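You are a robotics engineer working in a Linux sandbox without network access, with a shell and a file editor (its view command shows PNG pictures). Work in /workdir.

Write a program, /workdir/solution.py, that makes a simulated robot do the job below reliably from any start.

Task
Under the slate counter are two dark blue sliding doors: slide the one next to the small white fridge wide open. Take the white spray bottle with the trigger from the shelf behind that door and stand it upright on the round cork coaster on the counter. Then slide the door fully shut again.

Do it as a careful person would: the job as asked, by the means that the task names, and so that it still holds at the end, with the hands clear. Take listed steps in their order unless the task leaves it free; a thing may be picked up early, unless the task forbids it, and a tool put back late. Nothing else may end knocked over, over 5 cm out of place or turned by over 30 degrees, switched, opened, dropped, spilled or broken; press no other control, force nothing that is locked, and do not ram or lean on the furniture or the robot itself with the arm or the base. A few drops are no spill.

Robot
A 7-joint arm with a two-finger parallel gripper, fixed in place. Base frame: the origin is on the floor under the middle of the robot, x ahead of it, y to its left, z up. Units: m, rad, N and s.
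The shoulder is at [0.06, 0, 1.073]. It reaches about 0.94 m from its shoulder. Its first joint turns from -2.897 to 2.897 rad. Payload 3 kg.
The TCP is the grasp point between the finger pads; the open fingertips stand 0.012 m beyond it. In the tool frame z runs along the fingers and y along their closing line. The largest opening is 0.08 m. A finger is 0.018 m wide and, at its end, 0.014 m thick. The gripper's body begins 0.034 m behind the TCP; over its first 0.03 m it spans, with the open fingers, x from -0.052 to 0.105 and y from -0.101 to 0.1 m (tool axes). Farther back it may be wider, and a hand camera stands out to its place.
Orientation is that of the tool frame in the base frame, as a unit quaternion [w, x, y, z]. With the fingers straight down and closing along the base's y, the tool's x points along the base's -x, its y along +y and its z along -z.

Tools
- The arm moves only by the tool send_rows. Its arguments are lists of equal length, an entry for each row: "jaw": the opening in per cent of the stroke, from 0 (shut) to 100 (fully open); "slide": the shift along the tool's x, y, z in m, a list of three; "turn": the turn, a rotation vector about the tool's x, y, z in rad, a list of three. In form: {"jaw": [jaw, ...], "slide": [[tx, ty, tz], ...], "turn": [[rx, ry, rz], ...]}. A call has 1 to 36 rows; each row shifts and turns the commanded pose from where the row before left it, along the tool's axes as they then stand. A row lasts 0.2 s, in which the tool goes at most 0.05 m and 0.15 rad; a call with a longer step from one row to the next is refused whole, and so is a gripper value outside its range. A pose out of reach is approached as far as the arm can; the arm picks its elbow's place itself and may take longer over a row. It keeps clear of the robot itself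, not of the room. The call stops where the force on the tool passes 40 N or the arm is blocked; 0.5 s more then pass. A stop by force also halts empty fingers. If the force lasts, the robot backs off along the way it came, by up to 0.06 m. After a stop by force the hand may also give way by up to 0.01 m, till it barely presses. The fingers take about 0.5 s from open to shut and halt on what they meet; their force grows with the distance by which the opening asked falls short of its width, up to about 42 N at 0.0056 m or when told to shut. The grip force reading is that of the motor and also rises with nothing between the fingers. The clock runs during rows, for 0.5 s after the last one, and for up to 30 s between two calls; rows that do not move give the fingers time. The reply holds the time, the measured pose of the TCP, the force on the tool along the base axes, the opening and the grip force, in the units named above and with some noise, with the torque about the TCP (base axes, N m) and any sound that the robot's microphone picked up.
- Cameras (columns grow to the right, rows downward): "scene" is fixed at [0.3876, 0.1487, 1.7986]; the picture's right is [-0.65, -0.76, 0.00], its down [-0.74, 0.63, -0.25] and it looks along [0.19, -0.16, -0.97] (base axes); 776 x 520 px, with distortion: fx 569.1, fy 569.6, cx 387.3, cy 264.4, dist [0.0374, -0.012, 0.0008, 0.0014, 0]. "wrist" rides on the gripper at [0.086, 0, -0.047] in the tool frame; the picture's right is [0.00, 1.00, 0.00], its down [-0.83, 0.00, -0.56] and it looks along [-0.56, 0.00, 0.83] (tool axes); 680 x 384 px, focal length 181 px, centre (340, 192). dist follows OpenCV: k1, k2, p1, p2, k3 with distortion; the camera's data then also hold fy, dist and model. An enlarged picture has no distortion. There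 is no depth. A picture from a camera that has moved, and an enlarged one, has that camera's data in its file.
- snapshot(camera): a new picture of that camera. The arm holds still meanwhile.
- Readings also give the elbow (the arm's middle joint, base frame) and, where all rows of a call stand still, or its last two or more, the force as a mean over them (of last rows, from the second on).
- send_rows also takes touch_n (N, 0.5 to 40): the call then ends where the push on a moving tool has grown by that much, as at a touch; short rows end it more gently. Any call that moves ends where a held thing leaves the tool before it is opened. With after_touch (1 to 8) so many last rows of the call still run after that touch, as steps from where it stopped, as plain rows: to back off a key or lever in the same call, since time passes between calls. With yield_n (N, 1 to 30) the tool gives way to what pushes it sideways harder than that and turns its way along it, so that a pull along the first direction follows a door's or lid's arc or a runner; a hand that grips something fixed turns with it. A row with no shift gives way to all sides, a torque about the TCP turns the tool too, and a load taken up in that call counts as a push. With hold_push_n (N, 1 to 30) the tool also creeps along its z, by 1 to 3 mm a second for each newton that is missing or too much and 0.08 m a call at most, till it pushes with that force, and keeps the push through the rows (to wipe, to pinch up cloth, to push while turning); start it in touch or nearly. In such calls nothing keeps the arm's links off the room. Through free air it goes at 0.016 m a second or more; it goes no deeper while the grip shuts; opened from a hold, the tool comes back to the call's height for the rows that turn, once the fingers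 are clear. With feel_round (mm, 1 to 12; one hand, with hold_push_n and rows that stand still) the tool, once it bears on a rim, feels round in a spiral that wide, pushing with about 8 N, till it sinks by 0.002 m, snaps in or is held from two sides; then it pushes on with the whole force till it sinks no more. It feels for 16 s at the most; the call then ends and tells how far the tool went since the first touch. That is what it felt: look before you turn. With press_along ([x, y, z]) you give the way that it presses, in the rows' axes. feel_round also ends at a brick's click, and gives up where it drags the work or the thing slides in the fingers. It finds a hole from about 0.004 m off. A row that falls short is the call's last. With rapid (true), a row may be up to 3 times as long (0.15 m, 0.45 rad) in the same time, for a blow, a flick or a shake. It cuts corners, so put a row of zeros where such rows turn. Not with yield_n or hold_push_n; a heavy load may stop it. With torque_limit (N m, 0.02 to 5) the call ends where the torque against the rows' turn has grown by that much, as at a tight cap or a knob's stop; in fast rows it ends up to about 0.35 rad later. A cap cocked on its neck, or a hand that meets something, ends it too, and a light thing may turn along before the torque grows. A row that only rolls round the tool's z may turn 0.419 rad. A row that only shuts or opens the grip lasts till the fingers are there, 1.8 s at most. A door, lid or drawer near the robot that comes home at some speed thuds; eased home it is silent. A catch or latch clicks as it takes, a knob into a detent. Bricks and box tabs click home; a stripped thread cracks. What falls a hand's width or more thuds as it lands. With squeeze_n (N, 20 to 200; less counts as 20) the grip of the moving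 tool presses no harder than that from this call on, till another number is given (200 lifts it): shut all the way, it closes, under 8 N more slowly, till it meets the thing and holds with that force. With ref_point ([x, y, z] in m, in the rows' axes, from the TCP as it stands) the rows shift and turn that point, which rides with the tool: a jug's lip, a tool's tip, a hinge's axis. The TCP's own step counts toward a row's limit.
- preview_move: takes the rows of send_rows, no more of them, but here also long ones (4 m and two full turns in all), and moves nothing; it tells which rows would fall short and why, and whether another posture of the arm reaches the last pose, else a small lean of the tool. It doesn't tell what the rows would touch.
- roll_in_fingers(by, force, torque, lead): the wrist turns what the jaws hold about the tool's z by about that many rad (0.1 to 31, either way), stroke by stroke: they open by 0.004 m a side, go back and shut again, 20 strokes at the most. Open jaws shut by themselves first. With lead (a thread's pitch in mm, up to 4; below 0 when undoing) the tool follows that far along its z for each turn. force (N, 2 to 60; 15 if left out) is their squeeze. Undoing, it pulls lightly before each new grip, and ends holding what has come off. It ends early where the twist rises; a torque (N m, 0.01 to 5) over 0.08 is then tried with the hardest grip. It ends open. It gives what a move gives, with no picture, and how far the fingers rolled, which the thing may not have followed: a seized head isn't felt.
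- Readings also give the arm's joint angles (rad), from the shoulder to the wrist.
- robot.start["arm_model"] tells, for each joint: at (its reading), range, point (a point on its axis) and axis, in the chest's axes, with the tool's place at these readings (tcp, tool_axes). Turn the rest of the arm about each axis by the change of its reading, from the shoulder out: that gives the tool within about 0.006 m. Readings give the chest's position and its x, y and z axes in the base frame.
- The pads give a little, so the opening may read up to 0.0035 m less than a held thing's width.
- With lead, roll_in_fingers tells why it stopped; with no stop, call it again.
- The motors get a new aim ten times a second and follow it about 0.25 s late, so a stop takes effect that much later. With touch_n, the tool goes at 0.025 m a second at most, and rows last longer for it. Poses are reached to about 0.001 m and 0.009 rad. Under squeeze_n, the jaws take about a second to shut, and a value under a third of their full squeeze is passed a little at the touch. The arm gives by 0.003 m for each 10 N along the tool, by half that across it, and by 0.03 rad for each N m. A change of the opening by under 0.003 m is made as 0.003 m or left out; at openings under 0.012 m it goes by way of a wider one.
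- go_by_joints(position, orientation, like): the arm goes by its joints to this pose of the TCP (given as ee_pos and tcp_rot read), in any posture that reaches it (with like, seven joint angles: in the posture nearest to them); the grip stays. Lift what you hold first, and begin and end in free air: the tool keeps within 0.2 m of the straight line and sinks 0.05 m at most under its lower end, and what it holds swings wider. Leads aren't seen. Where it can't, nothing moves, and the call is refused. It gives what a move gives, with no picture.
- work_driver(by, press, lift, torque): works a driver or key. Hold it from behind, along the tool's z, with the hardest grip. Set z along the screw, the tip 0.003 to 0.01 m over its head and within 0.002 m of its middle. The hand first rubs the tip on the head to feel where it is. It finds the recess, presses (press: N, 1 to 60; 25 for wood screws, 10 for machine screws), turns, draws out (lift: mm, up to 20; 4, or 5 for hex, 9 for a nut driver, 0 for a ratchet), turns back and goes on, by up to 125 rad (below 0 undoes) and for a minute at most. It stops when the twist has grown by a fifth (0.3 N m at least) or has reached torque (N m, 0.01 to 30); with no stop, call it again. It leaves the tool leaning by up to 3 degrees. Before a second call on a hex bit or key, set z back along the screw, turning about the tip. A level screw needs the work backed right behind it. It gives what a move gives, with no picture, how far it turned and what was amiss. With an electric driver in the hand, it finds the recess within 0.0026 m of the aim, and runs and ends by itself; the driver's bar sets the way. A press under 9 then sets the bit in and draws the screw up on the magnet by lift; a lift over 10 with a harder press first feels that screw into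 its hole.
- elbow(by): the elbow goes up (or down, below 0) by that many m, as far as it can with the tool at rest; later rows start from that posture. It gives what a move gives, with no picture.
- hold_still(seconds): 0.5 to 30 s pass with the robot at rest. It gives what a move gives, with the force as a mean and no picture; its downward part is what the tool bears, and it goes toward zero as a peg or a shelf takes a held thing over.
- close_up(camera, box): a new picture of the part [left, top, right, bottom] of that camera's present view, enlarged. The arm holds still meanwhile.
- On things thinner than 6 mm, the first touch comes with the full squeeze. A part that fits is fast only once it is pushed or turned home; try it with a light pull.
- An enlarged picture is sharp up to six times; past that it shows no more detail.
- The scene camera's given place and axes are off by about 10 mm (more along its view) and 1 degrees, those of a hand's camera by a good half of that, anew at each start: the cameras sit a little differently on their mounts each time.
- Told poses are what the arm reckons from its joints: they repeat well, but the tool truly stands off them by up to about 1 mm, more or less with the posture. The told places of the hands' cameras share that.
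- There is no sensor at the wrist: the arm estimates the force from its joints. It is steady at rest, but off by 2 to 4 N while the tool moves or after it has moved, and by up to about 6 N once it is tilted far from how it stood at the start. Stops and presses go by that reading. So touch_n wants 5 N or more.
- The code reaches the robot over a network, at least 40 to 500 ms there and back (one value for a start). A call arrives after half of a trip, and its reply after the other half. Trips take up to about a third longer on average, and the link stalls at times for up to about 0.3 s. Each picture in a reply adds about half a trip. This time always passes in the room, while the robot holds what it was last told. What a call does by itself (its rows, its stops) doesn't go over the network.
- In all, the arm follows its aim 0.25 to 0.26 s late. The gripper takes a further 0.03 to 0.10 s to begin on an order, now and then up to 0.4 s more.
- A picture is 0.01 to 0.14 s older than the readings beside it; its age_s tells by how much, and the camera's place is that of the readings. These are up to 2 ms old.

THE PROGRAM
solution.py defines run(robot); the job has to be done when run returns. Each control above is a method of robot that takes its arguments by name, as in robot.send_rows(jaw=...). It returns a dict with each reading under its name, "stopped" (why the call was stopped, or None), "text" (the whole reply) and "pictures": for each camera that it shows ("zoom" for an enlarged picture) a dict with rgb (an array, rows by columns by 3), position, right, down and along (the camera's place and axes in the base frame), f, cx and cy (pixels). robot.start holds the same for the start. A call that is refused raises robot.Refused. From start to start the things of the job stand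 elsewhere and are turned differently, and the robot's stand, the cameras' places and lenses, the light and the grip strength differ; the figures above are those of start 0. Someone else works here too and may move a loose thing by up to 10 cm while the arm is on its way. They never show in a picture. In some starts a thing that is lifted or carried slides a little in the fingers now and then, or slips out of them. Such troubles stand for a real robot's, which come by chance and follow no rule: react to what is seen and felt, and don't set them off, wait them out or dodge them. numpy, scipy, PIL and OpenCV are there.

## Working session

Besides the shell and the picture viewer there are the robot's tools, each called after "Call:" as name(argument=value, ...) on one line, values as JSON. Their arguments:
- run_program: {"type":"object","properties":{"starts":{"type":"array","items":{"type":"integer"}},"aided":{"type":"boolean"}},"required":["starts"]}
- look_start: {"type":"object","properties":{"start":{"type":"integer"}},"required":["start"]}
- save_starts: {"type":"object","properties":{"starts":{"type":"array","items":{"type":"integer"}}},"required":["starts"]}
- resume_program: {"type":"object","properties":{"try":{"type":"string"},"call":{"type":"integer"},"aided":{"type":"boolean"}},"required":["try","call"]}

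Start 0 reads:
time: 0.0
ee_pos: [0.3607, 0.3263, 1.2396]
tcp_rot: [0.0, 0.0, 1.0, 0.0]
contact_force: [0.0, 0.0, 0.0]
torque: [0.0, 0.0, 0.0]
finger_gap: 0.0801
finger_force: 0.0
joint angles: [0.763, -0.36, 0.052, 2.018, 0.019, 1.484, 0.808]
elbow: [0.032, -0.021, 1.398]
chest position: [0.0001, 0.0, 1.0729]
chest axes: [[1.0, 0.0, 0.0], [0.0, 1.0, 0.0], [0.0, 0.0, 1.0]]
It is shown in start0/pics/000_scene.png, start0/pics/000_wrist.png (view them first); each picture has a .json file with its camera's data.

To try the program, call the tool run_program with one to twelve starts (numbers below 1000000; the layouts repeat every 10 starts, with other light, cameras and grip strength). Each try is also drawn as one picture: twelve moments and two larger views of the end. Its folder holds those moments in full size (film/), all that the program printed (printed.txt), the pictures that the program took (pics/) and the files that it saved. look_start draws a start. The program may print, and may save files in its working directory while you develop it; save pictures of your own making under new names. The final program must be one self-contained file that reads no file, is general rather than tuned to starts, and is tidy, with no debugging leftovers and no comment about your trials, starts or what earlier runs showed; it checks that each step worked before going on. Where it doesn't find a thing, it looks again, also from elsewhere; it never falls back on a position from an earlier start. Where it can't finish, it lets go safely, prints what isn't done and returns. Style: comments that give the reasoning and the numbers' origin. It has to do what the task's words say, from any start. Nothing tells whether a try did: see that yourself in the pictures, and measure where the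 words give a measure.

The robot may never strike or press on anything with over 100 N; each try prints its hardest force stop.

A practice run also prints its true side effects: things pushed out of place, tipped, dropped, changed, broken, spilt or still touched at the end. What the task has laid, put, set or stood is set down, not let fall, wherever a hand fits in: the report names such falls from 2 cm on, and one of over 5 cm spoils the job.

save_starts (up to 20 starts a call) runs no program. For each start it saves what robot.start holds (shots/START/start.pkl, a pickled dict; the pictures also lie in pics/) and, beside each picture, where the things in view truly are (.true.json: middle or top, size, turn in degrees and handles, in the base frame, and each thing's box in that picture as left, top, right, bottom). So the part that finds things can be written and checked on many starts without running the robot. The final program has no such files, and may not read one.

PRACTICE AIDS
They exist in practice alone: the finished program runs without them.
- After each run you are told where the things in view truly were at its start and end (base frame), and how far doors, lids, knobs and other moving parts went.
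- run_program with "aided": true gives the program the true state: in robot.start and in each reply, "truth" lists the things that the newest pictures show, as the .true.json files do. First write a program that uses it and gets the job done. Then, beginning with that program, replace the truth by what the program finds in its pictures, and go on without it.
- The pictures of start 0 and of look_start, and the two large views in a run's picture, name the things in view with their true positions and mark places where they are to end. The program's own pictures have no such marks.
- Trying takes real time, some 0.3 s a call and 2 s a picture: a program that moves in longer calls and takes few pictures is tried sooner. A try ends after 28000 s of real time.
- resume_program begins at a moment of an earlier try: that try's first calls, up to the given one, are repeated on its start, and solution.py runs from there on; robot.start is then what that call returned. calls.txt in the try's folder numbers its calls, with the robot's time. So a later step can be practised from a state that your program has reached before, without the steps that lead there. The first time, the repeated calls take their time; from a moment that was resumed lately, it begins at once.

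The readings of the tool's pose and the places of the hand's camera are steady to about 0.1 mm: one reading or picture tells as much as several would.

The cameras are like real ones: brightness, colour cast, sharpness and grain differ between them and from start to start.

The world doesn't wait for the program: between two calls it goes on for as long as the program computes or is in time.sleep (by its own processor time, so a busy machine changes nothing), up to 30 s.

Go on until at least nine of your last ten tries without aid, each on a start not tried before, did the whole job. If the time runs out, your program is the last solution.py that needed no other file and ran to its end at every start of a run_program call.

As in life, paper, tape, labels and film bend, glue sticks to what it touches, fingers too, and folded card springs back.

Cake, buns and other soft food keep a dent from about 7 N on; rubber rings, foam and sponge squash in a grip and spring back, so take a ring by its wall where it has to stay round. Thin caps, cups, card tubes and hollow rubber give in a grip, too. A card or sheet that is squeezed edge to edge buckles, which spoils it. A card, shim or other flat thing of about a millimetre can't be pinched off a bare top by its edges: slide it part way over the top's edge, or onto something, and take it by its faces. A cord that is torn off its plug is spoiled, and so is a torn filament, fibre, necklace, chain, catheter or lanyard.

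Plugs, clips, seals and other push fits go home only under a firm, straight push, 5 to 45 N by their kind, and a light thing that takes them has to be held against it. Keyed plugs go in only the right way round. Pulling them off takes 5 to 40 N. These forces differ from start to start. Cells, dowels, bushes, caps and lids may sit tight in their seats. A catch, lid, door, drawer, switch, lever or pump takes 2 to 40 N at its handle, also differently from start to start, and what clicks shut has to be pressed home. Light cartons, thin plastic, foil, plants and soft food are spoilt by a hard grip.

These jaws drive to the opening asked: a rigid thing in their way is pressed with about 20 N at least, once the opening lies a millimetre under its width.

```bash
cd /workdir; ls -laR . | head -50; cat start0/pics/*.json; nproc; python3 -c "import cv2, scipy, numpy; print(cv2.__version__, scipy.__version__, numpy.__version__)"
```

```text
.:
total 16
drwxr-xr-x  4 agent agent 4096 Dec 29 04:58 .
drwxr-xr-x 22 root  root  4096 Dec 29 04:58 ..
drwxr-xr-x  2 agent agent 4096 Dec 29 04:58 pics
drwxr-xr-x  3 agent agent 4096 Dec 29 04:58 start0

./pics:
total 8
drwxr-xr-x 2 agent agent 4096 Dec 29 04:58 .
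drwxr-xr-x 4 agent agent 4096 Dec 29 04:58 ..

./start0:
total 12
drwxr-xr-x 3 agent agent 4096 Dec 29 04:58 .
drwxr-xr-x 4 agent agent 4096 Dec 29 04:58 ..
drwxr-xr-x 2 agent agent 4096 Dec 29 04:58 pics

./start0/pics:
total 856
drwxr-xr-x 2 agent agent   4096 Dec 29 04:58 .
drwxr-xr-x 3 agent agent   4096 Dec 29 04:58 ..
-rw-r--r-- 1 agent agent    273 Jan  1  1970 000_scene.json
-rw-r--r-- 1 agent agent 475360 Jan  1  1970 000_scene.png
-rw-r--r-- 1 agent agent    195 Jan  1  1970 000_wrist.json
-rw-r--r-- 1 agent agent 380724 Jan  1  1970 000_wrist.png
{"position": [0.3876, 0.1487, 1.7986], "right": [-0.6512, -0.7589, 0.0], "down": [-0.7353, 0.631, -0.2472], "along": [0.1876, -0.161, -0.969], "f": 569.1, "cx": 387.3, "cy": 264.4, "fy": 569.6, "dist": [0.0374, -0.012, 0.0008, 0.0014, 0], "model": "radial", "age_s": 0.057}{"position": [0.274, 0.3271, 1.2865], "right": [-0.0014, 1.0, -0.0005], "down": [0.8275, 0.0015, 0.5614], "along": [0.5614, 0.0005, -0.8275], "f": 180.9, "cx": 340.0, "cy": 192.0, "age_s": 0.028}2
4.12.0 1.16.1 2.3.5
```

View /workdir/start0/pics/000_scene.png

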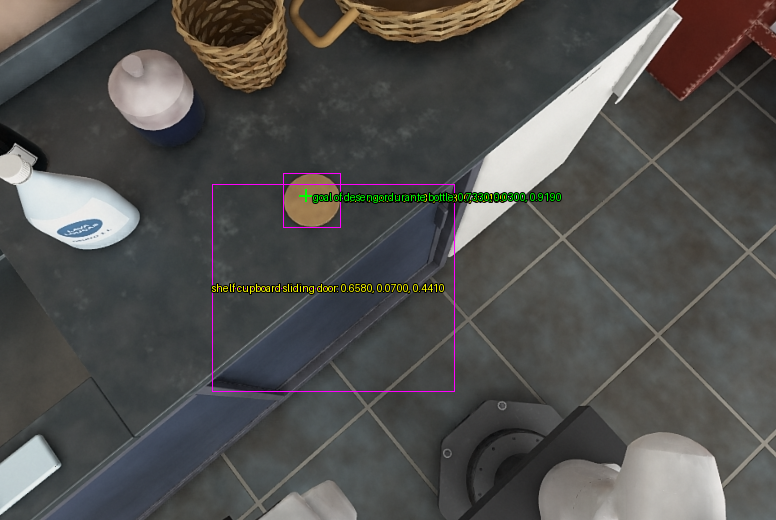

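View /workdir/start0/pics/000_wrist.png

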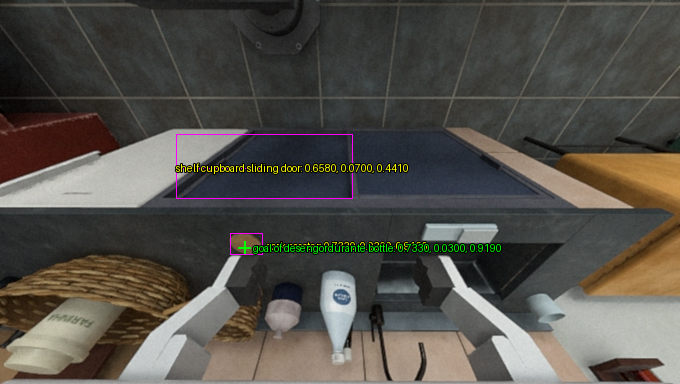

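Call:
save_starts(starts=[0,1,2,3,4,5,6,7,8,9,10,11,12,13,14,15,16,17,18,19])

```text
shots/0: start.pkl, pics/000_scene.true.json, pics/000_wrist.true.json
shots/1: start.pkl, pics/000_scene.true.json, pics/000_wrist.true.json
shots/2: start.pkl, pics/000_scene.true.json, pics/000_wrist.true.json
shots/3: start.pkl, pics/000_scene.true.json, pics/000_wrist.true.json
shots/4: start.pkl, pics/000_scene.true.json, pics/000_wrist.true.json
shots/5: start.pkl, pics/000_scene.true.json, pics/000_wrist.true.json
shots/6: start.pkl, pics/000_scene.true.json, pics/000_wrist.true.json
shots/7: start.pkl, pics/000_scene.true.json, pics/000_wrist.true.json
shots/8: start.pkl, pics/000_scene.true.json, pics/000_wrist.true.json
shots/9: start.pkl, pics/000_scene.true.json, pics/000_wrist.true.json
shots/10: start.pkl, pics/000_scene.true.json, pics/000_wrist.true.json
shots/11: start.pkl, pics/000_scene.true.json, pics/000_wrist.true.json
shots/12: start.pkl, pics/000_scene.true.json, pics/000_wrist.true.json
shots/13: start.pkl, pics/000_scene.true.json, pics/000_wrist.true.json
shots/14: start.pkl, pics/000_scene.true.json, pics/000_wrist.true.json
shots/15: start.pkl, pics/000_scene.true.json, pics/000_wrist.true.json
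shots/16: start.pkl, pics/000_scene.true.json, pics/000_wrist.true.json
shots/17: start.pkl, pics/000_scene.true.json, pics/000_wrist.true.json
shots/18: start.pkl, pics/000_scene.true.json, pics/000_wrist.true.json
shots/19: start.pkl, pics/000_scene.true.json, pics/000_wrist.true.json
```

```bash
cd /workdir; ls shots/0 shots/0/pics; cat shots/0/pics/*.true.json; python3 -c "
import pickle
s=pickle.load(open('shots/0/start.pkl','rb'))
for k,v in s.items():
    if k=='pictures':
        for c,p in v.items(): print(c,{a:(b if a!='rgb' else b.shape) for a,b in p.items()})
    else: print(k,repr(v))
"
```

```text
shots/0:
pics
start.pkl

shots/0/pics:
000_scene.json
000_scene.png
000_scene.true.json
000_wrist.json
000_wrist.png
000_wrist.true.json
{"time_s": 0.0, "things": [{"name": "shelf cupboard sliding door", "centre": [0.658, 0.07, 0.441], "handles": [[0.638, -0.218, 0.56]], "moves": "slides", "axis": [0.0, 1.0, 0.0], "now": 0.0, "shut_open": [0.0, 0.54], "box": [212, 184, 454, 391]}, {"name": "cork coaster", "centre": [0.733, 0.03, 0.913], "size": [0.094, 0.094, 0.006], "yaw": 102.0, "tilt": 0, "foot_top_z": [0.91, 0.916], "box": [283, 173, 340, 227]}]}{"time_s": 0.0, "things": [{"name": "shelf cupboard sliding door", "centre": [0.658, 0.07, 0.441], "handles": [[0.638, -0.218, 0.56]], "moves": "slides", "axis": [0.0, 1.0, 0.0], "now": 0.0, "shut_open": [0.0, 0.54], "box": [176, 134, 352, 198]}, {"name": "cork coaster", "centre": [0.733, 0.03, 0.913], "size": [0.094, 0.094, 0.006], "yaw": 102.0, "tilt": 0, "foot_top_z": [0.91, 0.916], "box": [230, 233, 262, 254]}]}stopped None
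text 'time: 0.0\nee_pos: [0.3607, 0.3263, 1.2396]\ntcp_rot: [0.0, 0.0, 1.0, 0.0]\ncontact_force: [0.0, 0.0, 0.0]\ntorque: [0.0, 0.0, 0.0]\nfinger_gap: 0.0801\nfinger_force: 0.0\njoint angles: [0.763, -0.36, 0.052, 2.018, 0.019, 1.484, 0.808]\nelbow: [0.032, -0.021, 1.398]\nchest position: [0.0001, 0.0, 1.0729]\nchest axes: [[1.0, 0.0, 0.0], [0.0, 1.0, 0.0], [0.0, 0.0, 1.0]]'
time 0.0
ee_pos [0.3607, 0.3263, 1.2396]
tcp_rot [0.0, 0.0, 1.0, 0.0]
contact_force [0.0, 0.0, 0.0]
torque [0.0, 0.0, 0.0]
finger_gap 0.0801
finger_force 0.0
joint angles [0.763, -0.36, 0.052, 2.018, 0.019, 1.484, 0.808]
elbow [0.032, -0.021, 1.398]
chest position [0.0001, 0.0, 1.0729]
chest axes [[1.0, 0.0, 0.0], [0.0, 1.0, 0.0], [0.0, 0.0, 1.0]]
scene {'position': array([0.3876, 0.1487, 1.7986]), 'right': array([-0.6512, -0.7589,  0.    ]), 'down': array([-0.7353,  0.631 , -0.2472]), 'along': array([ 0.1876, -0.161 , -0.969 ]), 'f': 569.1, 'cx': 387.3, 'cy': 264.4, 'fy': 569.6, 'dist': array([ 0.0374, -0.012 ,  0.0008,  0.0014,  0.    ]), 'model': 'radial', 'age_s': 0.057, 'rgb': (520, 776, 3)}
wrist {'position': array([0.274 , 0.3271, 1.2865]), 'right': array([-1.4e-03,  1.0e+00, -5.0e-04]), 'down': array([0.8275, 0.0015, 0.5614]), 'along': array([ 5.614e-01,  5.000e-04, -8.275e-01]), 'f': 180.9, 'cx': 340.0, 'cy': 192.0, 'age_s': 0.028, 'rgb': (384, 680, 3)}
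arm_model {'at': [0.76219, -0.36006, 0.05201, 2.01725, 0.01833, 1.48423, 0.80861], 'range': [[-2.86234, 2.86234], [-1.72788, 1.72788], [-2.86234, 2.86234], [0.10472, 3.03687], [-2.86234, 2.86234], [-0.57596, 3.12414], [-3.64774, 2.07694]], 'point': [[0.06, 0.0, 0.0], [0.06, 0.0, 0.0], [-0.0205, -0.0769, 0.2957], [0.0323, -0.0205, 0.3248], [0.3001, 0.2626, 0.3736], [0.3001, 0.2626, 0.3736], [0.3608, 0.3263, 0.2666]], 'axis': [[0.0, 0.0, 1.0], [-0.6905, 0.7233, 0.0], [-0.2548, -0.2433, 0.9359], [-0.7248, 0.6887, -0.0183], [0.6874, 0.7211, -0.0868], [-0.7238, 0.69, 0.0], [-0.0002, -0.0003, -1.0]], 'slides': [False, False, False, False, False, False, False], 'tcp': [0.3608, 0.3262, 0.1666], 'tool_axes': [[-1.0, -0.0006, 0.0002], [-0.0006, 1.0, -0.0003], [-0.0002, -0.0003, -1.0]]}
```

```bash
cd /workdir; mkdir -p dev; python3 -c "
import pickle,cv2,numpy as np,json
sc=[];wr=[]
for i in range(10):
    s=pickle.load(open(f'shots/{i}/start.pkl','rb'))
    a=s['pictures']['scene']['rgb'][:,:,::-1].copy();b=s['pictures']['wrist']['rgb'][:,:,::-1].copy()
    cv2.putText(a,str(i),(10,30),0,1,(0,255,0),2);cv2.putText(b,str(i),(10,30),0,1,(0,255,0),2)
    sc.append(a);wr.append(b)
    print(i,s['ee_pos'],s['tcp_rot'],s['chest position'],s['pictures']['scene']['position'],a.shape,b.shape, s['pictures']['wrist']['f'])
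    for t in json.load(open(f'shots/{i}/pics/000_wrist.true.json')): print('   ',t)
cv2.imwrite('dev/sc_a.png',np.vstack([np.hstack(sc[i:i+2]) for i in (0,2,4)]))
cv2.imwrite('dev/sc_b.png',np.vstack([np.hstack(sc[i:i+2]) for i in (6,8)]))
cv2.imwrite('dev/wr.png',np.vstack([np.hstack(wr[i:i+2]) for i in (0,2,4,6,8)]))
"
```

```text
0 [0.3607, 0.3263, 1.2396] [0.0, 0.0, 1.0, 0.0] [0.0001, 0.0, 1.0729] [0.3876 0.1487 1.7986] (520, 776, 3) (384, 680, 3) 180.9
    time_s
    things
1 [0.137, 0.4077, 1.208] [0.0, 0.001, 1.0, 0.0] [-0.0002, -0.0, 1.0731] [0.1892 0.2349 1.7427] (520, 776, 3) (384, 680, 3) 180.9
    time_s
    things
2 [0.3529, -0.1718, 1.191] [0.0, 0.0, 1.0, 0.0] [-0.0, 0.0001, 1.073] [0.4008 0.0768 1.7182] (520, 776, 3) (384, 680, 3) 180.9
    time_s
    things
3 [0.4999, -0.0736, 1.2818] [0.0, 0.001, 1.0, 0.0] [0.0001, -0.0001, 1.073] [ 0.4814 -0.0275  2.0981] (520, 776, 3) (384, 680, 3) 180.9
    time_s
    things
4 [0.464, -0.1849, 1.209] [0.0, 0.0, 1.0, 0.0] [0.0, 0.0, 1.073] [0.507  0.3126 1.7011] (520, 776, 3) (384, 680, 3) 180.9
    time_s
    things
5 [0.4348, 0.1311, 1.2076] [0.0, 0.0, 1.0, 0.0] [0.0, -0.0001, 1.0729] [ 0.3724 -0.1075  1.6933] (520, 776, 3) (384, 680, 3) 180.9
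    time_s
    things
6 [-0.0528, 0.4821, 1.1872] [0.0, 0.0, 1.0, 0.0] [-0.0, -0.0001, 1.0731] [-0.0858  0.5468  2.093 ] (520, 776, 3) (384, 680, 3) 180.9
    time_s
    things
7 [0.303, 0.2289, 1.2192] [0.0, 0.0, 1.0, 0.0] [-0.0002, -0.0, 1.0731] [0.3996 0.0793 1.7775] (520, 776, 3) (384, 680, 3) 180.9
    time_s
    things
8 [0.2705, 0.3058, 1.2469] [0.0, 0.0, 1.0, 0.0] [-0.0001, -0.0001, 1.073] [0.1233 0.4117 2.0869] (520, 776, 3) (384, 680, 3) 180.9
    time_s
    things
9 [0.5309, 0.1779, 1.2676] [0.0, 0.001, 1.0, 0.0] [-0.0001, -0.0, 1.073] [0.2216 0.0264 2.0528] (520, 776, 3) (384, 680, 3) 180.9
    time_s
    things
```

View /workdir/dev/sc_a.png

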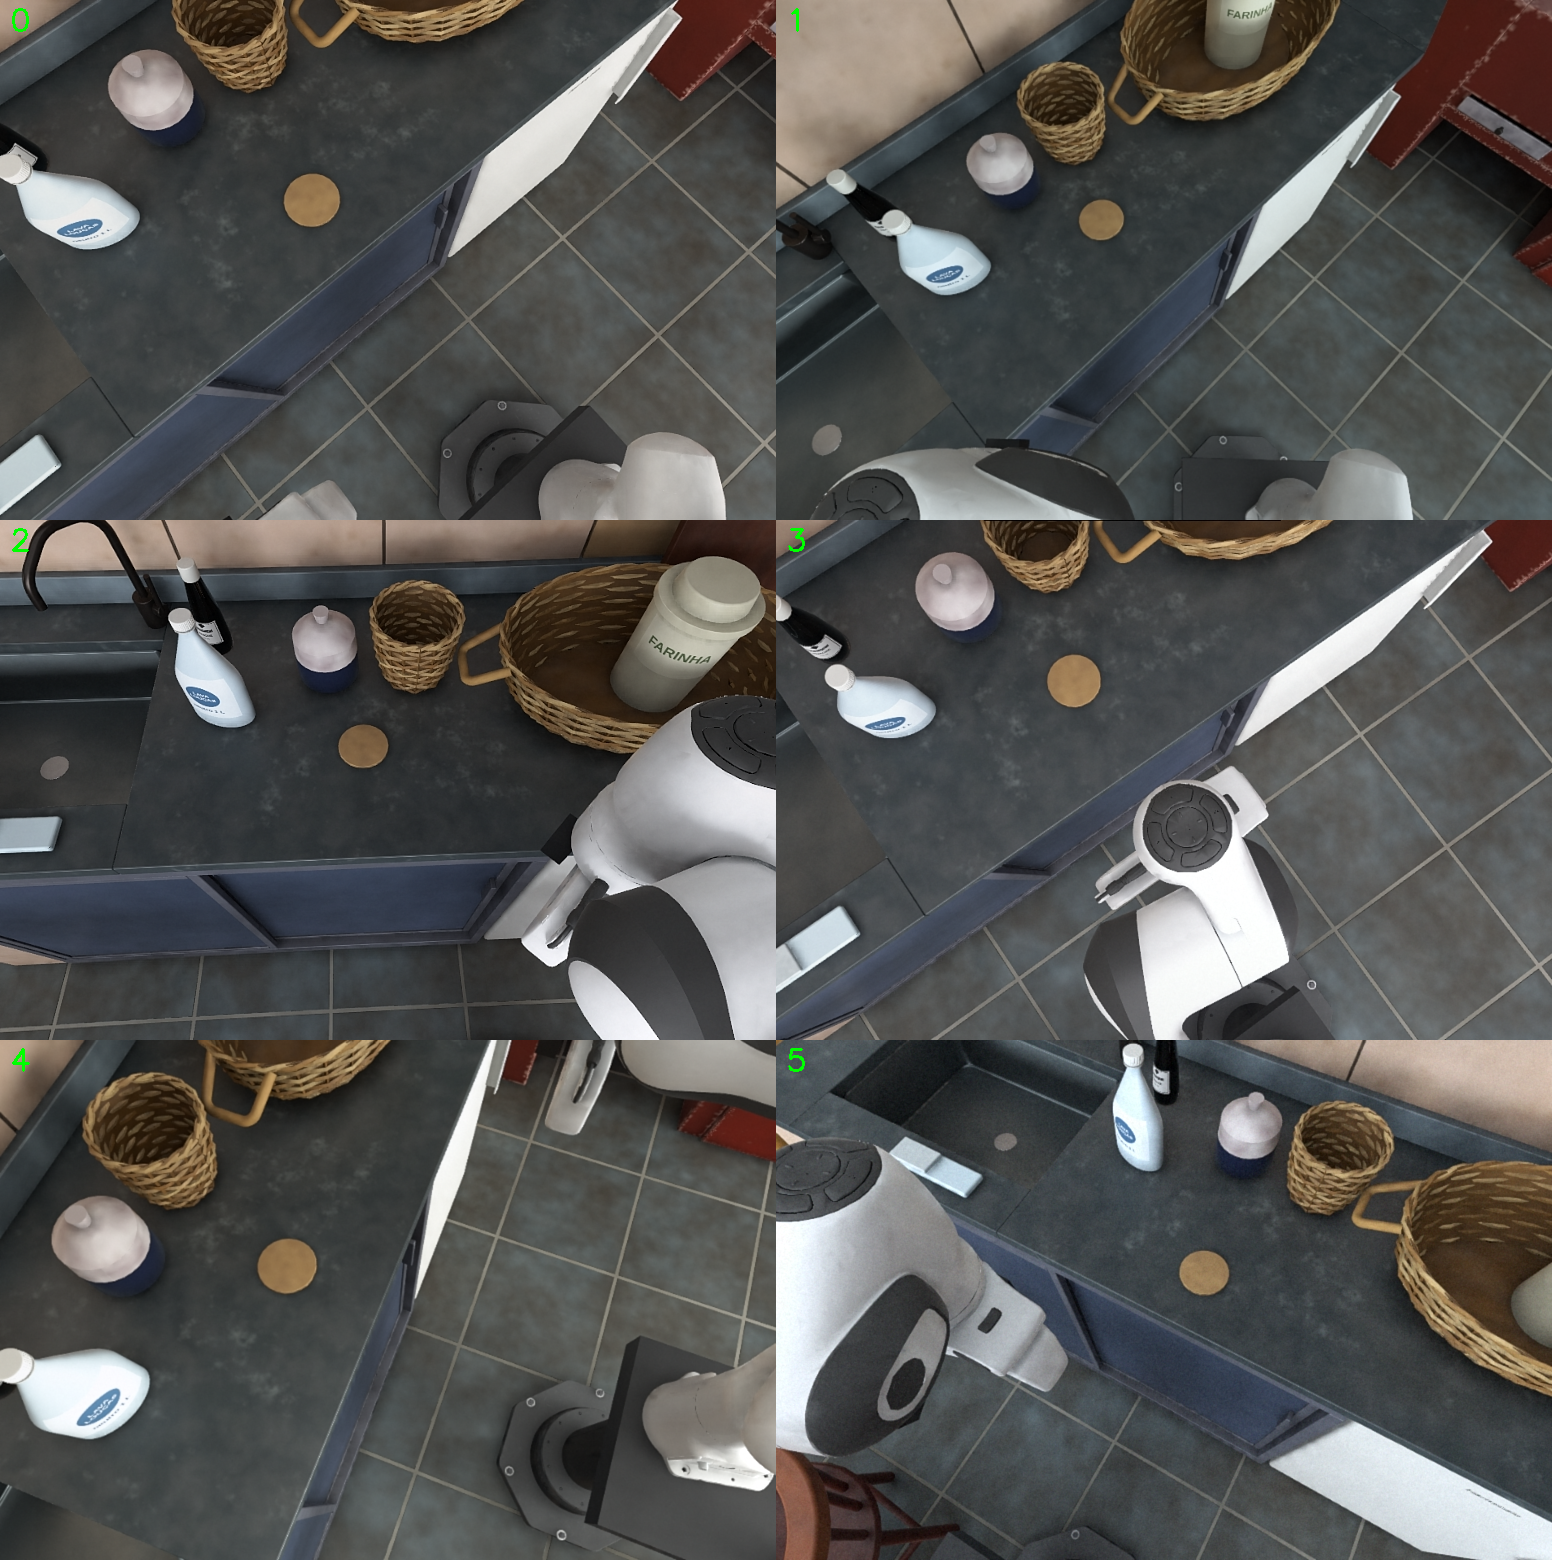

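View /workdir/dev/sc_b.png

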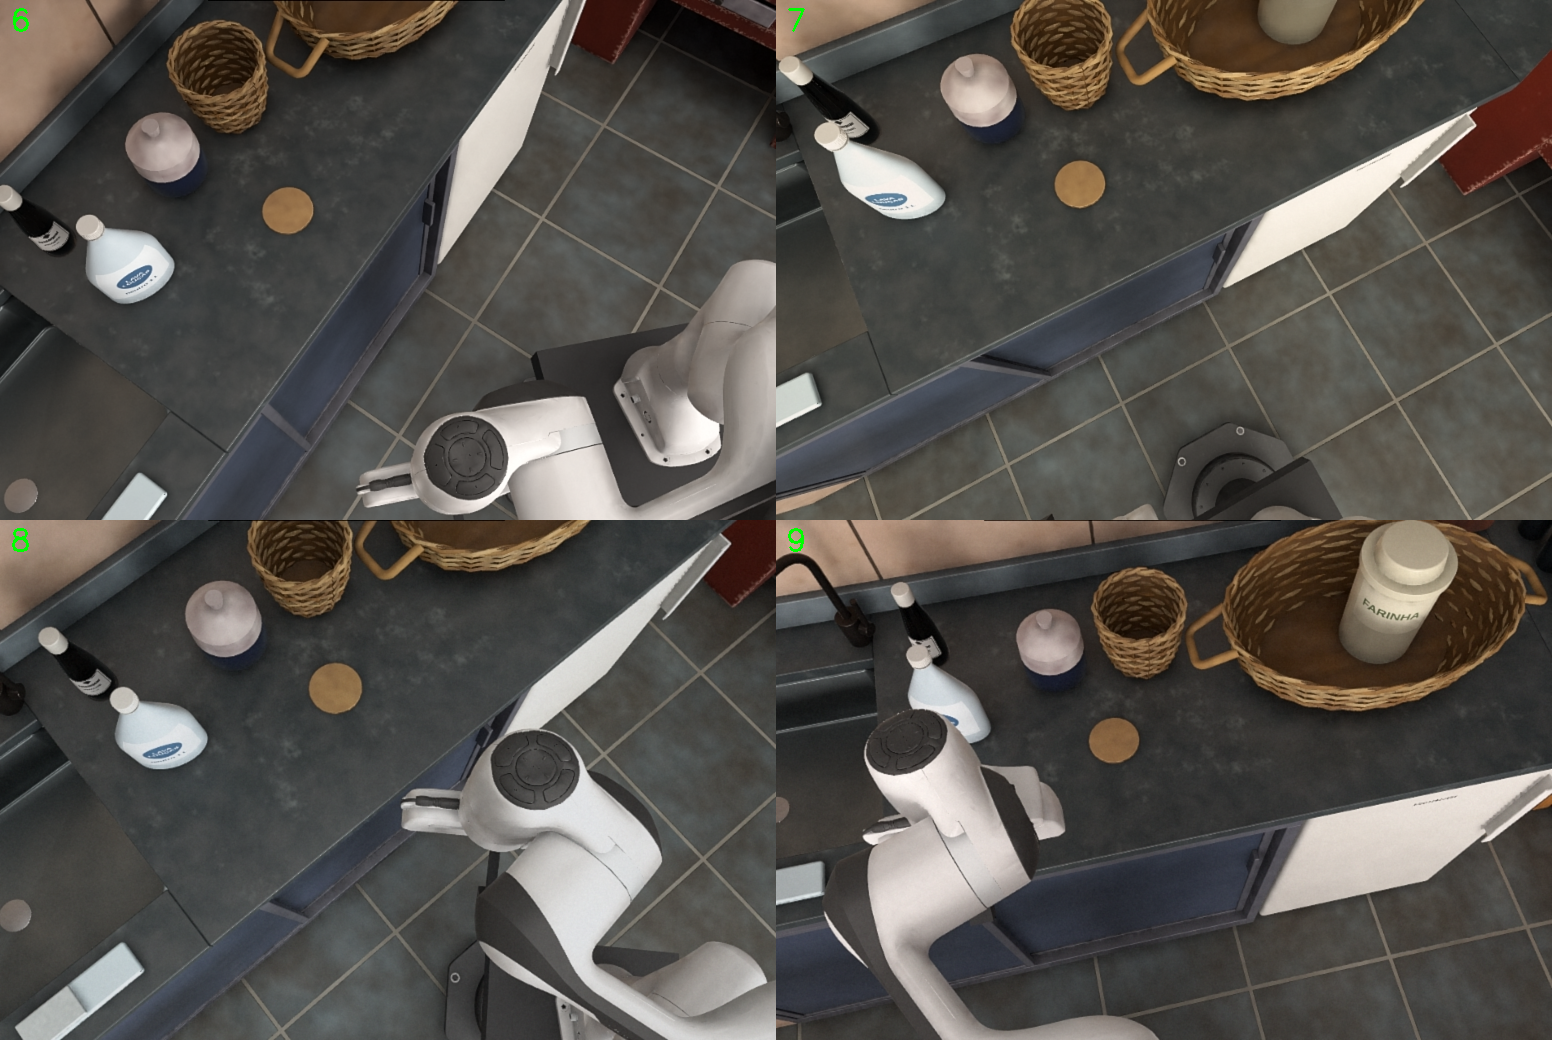

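View /workdir/dev/wr.png

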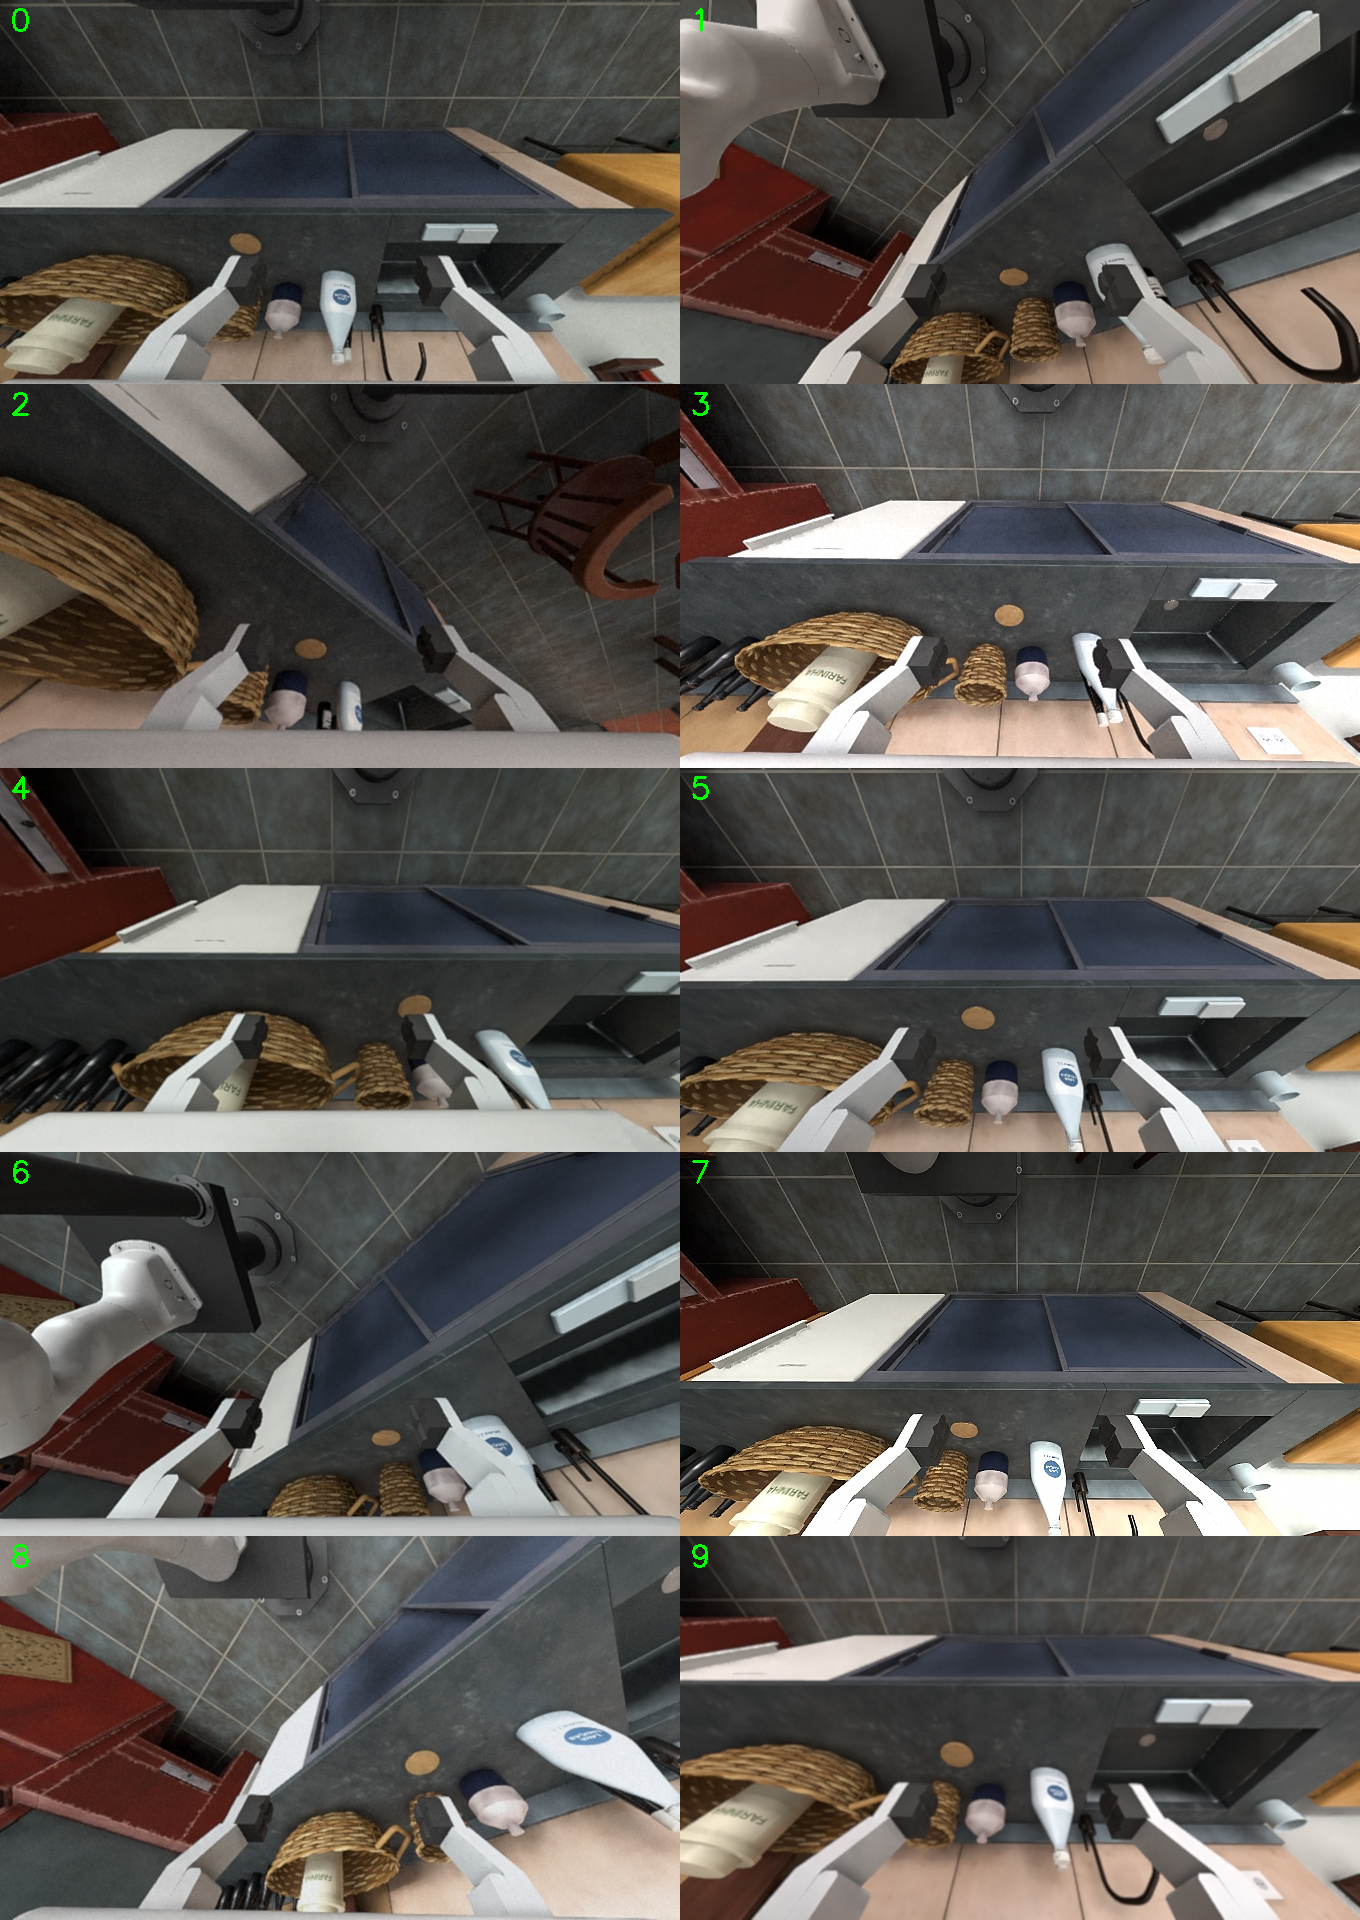

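```bash
cd /workdir; python3 -c "
import json
for i in range(20):
    d={}
    for c in ('scene','wrist'):
        for t in json.load(open(f'shots/{i}/pics/000_{c}.true.json'))['things']:
            t.pop('box'); d[t['name']]=t
    print(i)
    for t in d.values(): print('   ',list(t.values()))
"
```

```text
0
    ['shelf cupboard sliding door', [0.658, 0.07, 0.441], [[0.638, -0.218, 0.56]], 'slides', [0.0, 1.0, 0.0], 0.0, [0.0, 0.54]]
    ['cork coaster', [0.733, 0.03, 0.913], [0.094, 0.094, 0.006], 102.0, 0, [0.91, 0.916]]
1
    ['shelf cupboard sliding door', [0.487, 0.303, 0.441], [[0.676, 0.085, 0.56]], 'slides', [-0.71, 0.71, 0.0], 0.0, [0.0, 0.54]]
    ['cork coaster', [0.623, 0.392, 0.913], [0.094, 0.094, 0.006], 115.0, 0, [0.91, 0.916]]
    ['lid', [0.495, 0.665, 1.143], [0.034, 0.034, 0.016], -65.0, 0, [1.135, 1.151]]
2
    ['shelf cupboard sliding door', [0.657, -0.133, 0.441], [[0.438, -0.322, 0.56]], 'slides', [0.71, 0.71, 0.0], 0.0, [0.0, 0.54]]
    ['cork coaster', [0.767, -0.264, 0.913], [0.094, 0.094, 0.006], -152.0, 0, [0.91, 0.916]]
3
    ['shelf cupboard sliding door', [0.708, -0.08, 0.441], [[0.688, -0.368, 0.56]], 'slides', [0.0, 1.0, 0.0], 0.0, [0.0, 0.54]]
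    ['cork coaster', [0.85, -0.11, 0.913], [0.094, 0.094, 0.006], -2.0, 0, [0.91, 0.916]]
4
    ['shelf cupboard sliding door', [0.658, 0.07, 0.441], [[0.638, -0.218, 0.56]], 'slides', [0.0, 1.0, 0.0], 0.0, [0.0, 0.54]]
    ['cork coaster', [0.774, 0.034, 0.913], [0.094, 0.094, 0.006], 170.0, 0, [0.91, 0.916]]
5
    ['shelf cupboard sliding door', [0.708, 0.02, 0.441], [[0.688, -0.268, 0.56]], 'slides', [0.0, 1.0, 0.0], 0.0, [0.0, 0.54]]
    ['cork coaster', [0.777, 0.018, 0.913], [0.094, 0.094, 0.006], 123.0, 0, [0.91, 0.916]]
6
    ['shelf cupboard sliding door', [0.381, 0.551, 0.441], [[0.57, 0.332, 0.56]], 'slides', [-0.71, 0.71, 0.0], 0.0, [0.0, 0.54]]
    ['cork coaster', [0.472, 0.641, 0.913], [0.094, 0.094, 0.006], 113.0, 0, [0.91, 0.916]]
7
    ['shelf cupboard sliding door', [0.659, 0.07, 0.441], [[0.638, -0.218, 0.56]], 'slides', [0.0, 1.0, 0.0], 0.0, [0.0, 0.54]]
    ['cork coaster', [0.81, 0.033, 0.913], [0.094, 0.094, 0.006], 4.0, 0, [0.91, 0.916]]
8
    ['shelf cupboard sliding door', [0.416, 0.444, 0.441], [[0.605, 0.226, 0.56]], 'slides', [-0.71, 0.71, 0.0], 0.0, [0.0, 0.54]]
    ['cork coaster', [0.557, 0.539, 0.913], [0.094, 0.094, 0.006], 98.0, 0, [0.91, 0.916]]
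9
    ['shelf cupboard sliding door', [0.658, 0.02, 0.441], [[0.638, -0.268, 0.56]], 'slides', [0.0, 1.0, 0.0], 0.0, [0.0, 0.54]]
    ['cork coaster', [0.829, -0.01, 0.913], [0.094, 0.094, 0.006], -53.0, 0, [0.91, 0.916]]
    ['lid', [0.92, 0.27, 1.143], [0.034, 0.034, 0.016], -110.0, 0, [1.135, 1.151]]
10
    ['shelf cupboard sliding door', [0.658, 0.07, 0.441], [[0.638, -0.218, 0.56]], 'slides', [0.0, 1.0, 0.0], 0.0, [0.0, 0.54]]
    ['cork coaster', [0.733, 0.03, 0.913], [0.094, 0.094, 0.006], 102.0, 0, [0.91, 0.916]]Traceback (most recent call last):
  File "<string>", line 7, in <module>
    t.pop('box'); d[t['name']]=t
    ~~~~~^^^^^^^
KeyError: 'box'
```

```bash
cd /workdir; python3 -c "
import json,pickle
for i in range(10,20):
    d={}
    s=pickle.load(open(f'shots/{i}/start.pkl','rb'))
    for c in ('scene','wrist'):
        for t in json.load(open(f'shots/{i}/pics/000_{c}.true.json'))['things']:
            t.pop('box',None); d[t['name']]=t
    print(i,s['ee_pos'],s['joint angles'],s['pictures']['scene']['position'],s['pictures']['scene']['f'],s['pictures']['wrist']['position']-s['ee_pos'],s['pictures']['wrist']['along'])
    for t in d.values(): print('   ',list(t.values()))
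"
```

```text
10 [0.4263, -0.2154, 1.2394] [-0.492, -0.417, -0.03, 2.07, -0.012, 1.489, -0.52] [0.4356 0.25   2.1027] 694.1 [-0.0853  0.0017  0.0467] [ 0.5626 -0.0014 -0.8268]
    ['shelf cupboard sliding door', [0.658, 0.07, 0.441], [[0.638, -0.218, 0.56]], 'slides', [0.0, 1.0, 0.0], 0.0, [0.0, 0.54]]
    ['cork coaster', [0.733, 0.03, 0.913], [0.094, 0.094, 0.006], 102.0, 0, [0.91, 0.916]]
11 [0.4176, 0.2464, 1.275] [0.508, -0.37, 0.073, 1.936, 0.026, 1.576, 0.576] [0.3903 0.2056 1.7607] 694.1 [-0.0867 -0.0007  0.0466] [ 5.625e-01  7.000e-04 -8.268e-01]
    ['shelf cupboard sliding door', [0.487, 0.303, 0.441], [[0.676, 0.085, 0.56]], 'slides', [-0.71, 0.71, 0.0], 0.0, [0.0, 0.54]]
    ['cork coaster', [0.623, 0.392, 0.913], [0.094, 0.094, 0.006], 115.0, 0, [0.91, 0.916]]
    ['lid', [0.495, 0.665, 1.143], [0.034, 0.034, 0.016], -65.0, 0, [1.135, 1.151]]
12 [0.4951, -0.215, 1.2835] [-0.414, -0.208, -0.038, 1.756, -0.009, 1.593, -0.452] [0.3023 0.4188 1.476 ] 446.3 [-8.43e-02  1.00e-04  4.70e-02] [ 0.5616  0.0012 -0.8274]
    ['shelf cupboard sliding door', [0.657, -0.133, 0.441], [[0.438, -0.322, 0.56]], 'slides', [0.71, 0.71, 0.0], 0.0, [0.0, 0.54]]
    ['cork coaster', [0.767, -0.264, 0.913], [0.094, 0.094, 0.006], -152.0, 0, [0.91, 0.916]]
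13 [0.4958, 0.0714, 1.2119] [0.115, -0.375, 0.04, 2.103, 0.014, 1.412, 0.15] [0.5385 0.0647 1.7389] 665.4 [-0.0868 -0.0004  0.0469] [ 5.635e-01  6.000e-04 -8.262e-01]
    ['shelf cupboard sliding door', [0.708, -0.08, 0.441], [[0.688, -0.368, 0.56]], 'slides', [0.0, 1.0, 0.0], 0.0, [0.0, 0.54]]
    ['cork coaster', [0.85, -0.11, 0.913], [0.094, 0.094, 0.006], -2.0, 0, [0.91, 0.916]]
14 [0.3949, -0.1133, 1.275] [-0.185, -0.614, -0.094, 2.128, -0.056, 1.627, -0.265] [0.4974 0.076  1.7829] 592.5 [-0.0846 -0.0008  0.0467] [ 5.629e-01 -3.000e-04 -8.265e-01]
    ['shelf cupboard sliding door', [0.659, 0.07, 0.441], [[0.638, -0.218, 0.56]], 'slides', [0.0, 1.0, 0.0], 0.0, [0.0, 0.54]]
    ['cork coaster', [0.774, 0.034, 0.913], [0.094, 0.094, 0.006], 170.0, 0, [0.91, 0.916]]
15 [0.5328, 0.0904, 1.2867] [0.159, -0.216, 0.026, 1.756, 0.005, 1.604, 0.183] [0.4615 0.2114 2.0688] 694.1 [-0.0869  0.0006  0.047 ] [ 5.608e-01 -1.000e-04 -8.279e-01]
    ['shelf cupboard sliding door', [0.708, 0.02, 0.441], [[0.688, -0.268, 0.56]], 'slides', [0.0, 1.0, 0.0], 0.0, [0.0, 0.54]]
    ['cork coaster', [0.777, 0.018, 0.913], [0.094, 0.094, 0.006], 123.0, 0, [0.91, 0.916]]
16 [0.5143, 0.0636, 1.2213] [0.079, -0.319, 0.051, 2.026, 0.016, 1.435, 0.127] [0.1596 0.5003 1.7843] 416.6 [-0.084   0.0001  0.0471] [ 5.633e-01 -1.000e-04 -8.262e-01]
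    ['shelf cupboard sliding door', [0.381, 0.551, 0.441], [[0.57, 0.332, 0.56]], 'slides', [-0.71, 0.71, 0.0], 0.0, [0.0, 0.54]]
    ['cork coaster', [0.472, 0.641, 0.913], [0.094, 0.094, 0.006], 113.0, 0, [0.91, 0.916]]
17 [0.3887, -0.3336, 1.2892] [-0.232, -0.293, -0.461, 1.789, -0.129, 1.616, -0.679] [0.4647 0.0546 1.8553] 589.9 [-0.0853  0.0015  0.0471] [ 0.5629 -0.0027 -0.8265]
    ['shelf cupboard sliding door', [0.658, 0.07, 0.441], [[0.638, -0.218, 0.56]], 'slides', [0.0, 1.0, 0.0], 0.0, [0.0, 0.54]]
    ['cork coaster', [0.81, 0.033, 0.913], [0.094, 0.094, 0.006], 4.0, 0, [0.91, 0.916]]
18 [0.3841, 0.4005, 1.2626] [0.852, -0.129, 0.037, 1.724, 0.003, 1.546, 0.888] [0.4132 0.0548 2.0754] 694.1 [-0.0847 -0.0003  0.0466] [ 0.5623 -0.002  -0.8269]
    ['shelf cupboard sliding door', [0.416, 0.444, 0.441], [[0.605, 0.226, 0.56]], 'slides', [-0.71, 0.71, 0.0], 0.0, [0.0, 0.54]]
    ['cork coaster', [0.557, 0.539, 0.913], [0.094, 0.094, 0.006], 98.0, 0, [0.91, 0.916]]
    ['lid', [0.424, 0.806, 1.143], [0.034, 0.034, 0.016], -65.0, 0, [1.135, 1.151]]
19 [0.4813, -0.1701, 1.2753] [-0.319, -0.309, -0.052, 1.878, -0.016, 1.573, -0.37] [0.4401 0.126  2.1011] 694.1 [-0.0848  0.0006  0.0471] [ 5.619e-01  5.000e-04 -8.272e-01]
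    ['shelf cupboard sliding door', [0.658, 0.02, 0.441], [[0.638, -0.268, 0.56]], 'slides', [0.0, 1.0, 0.0], 0.0, [0.0, 0.54]]
    ['cork coaster', [0.829, -0.01, 0.913], [0.094, 0.094, 0.006], -53.0, 0, [0.91, 0.916]]
```

Call:
look_start(start=2)

```text
time: 0.0
ee_pos: [0.3529, -0.1718, 1.191]
tcp_rot: [0.0, 0.0, 1.0, 0.0]
contact_force: [0.0, 0.0, 0.0]
torque: [0.0, 0.0, 0.0]
finger_gap: 0.08
finger_force: 0.0
joint angles: [-0.374, -0.705, -0.115, 2.405, -0.075, 1.438, -0.452]
elbow: [-0.0759, 0.0429, 1.3668]
chest position: [-0.0, 0.0001, 1.073]
chest axes: [[1.0, 0.0, 0.0], [0.0, 1.0, 0.0], [0.0, 0.0, 1.0]]
pictures: runs/002_start2/pics/000_scene.png, runs/002_start2/pics/000_wrist.png
```

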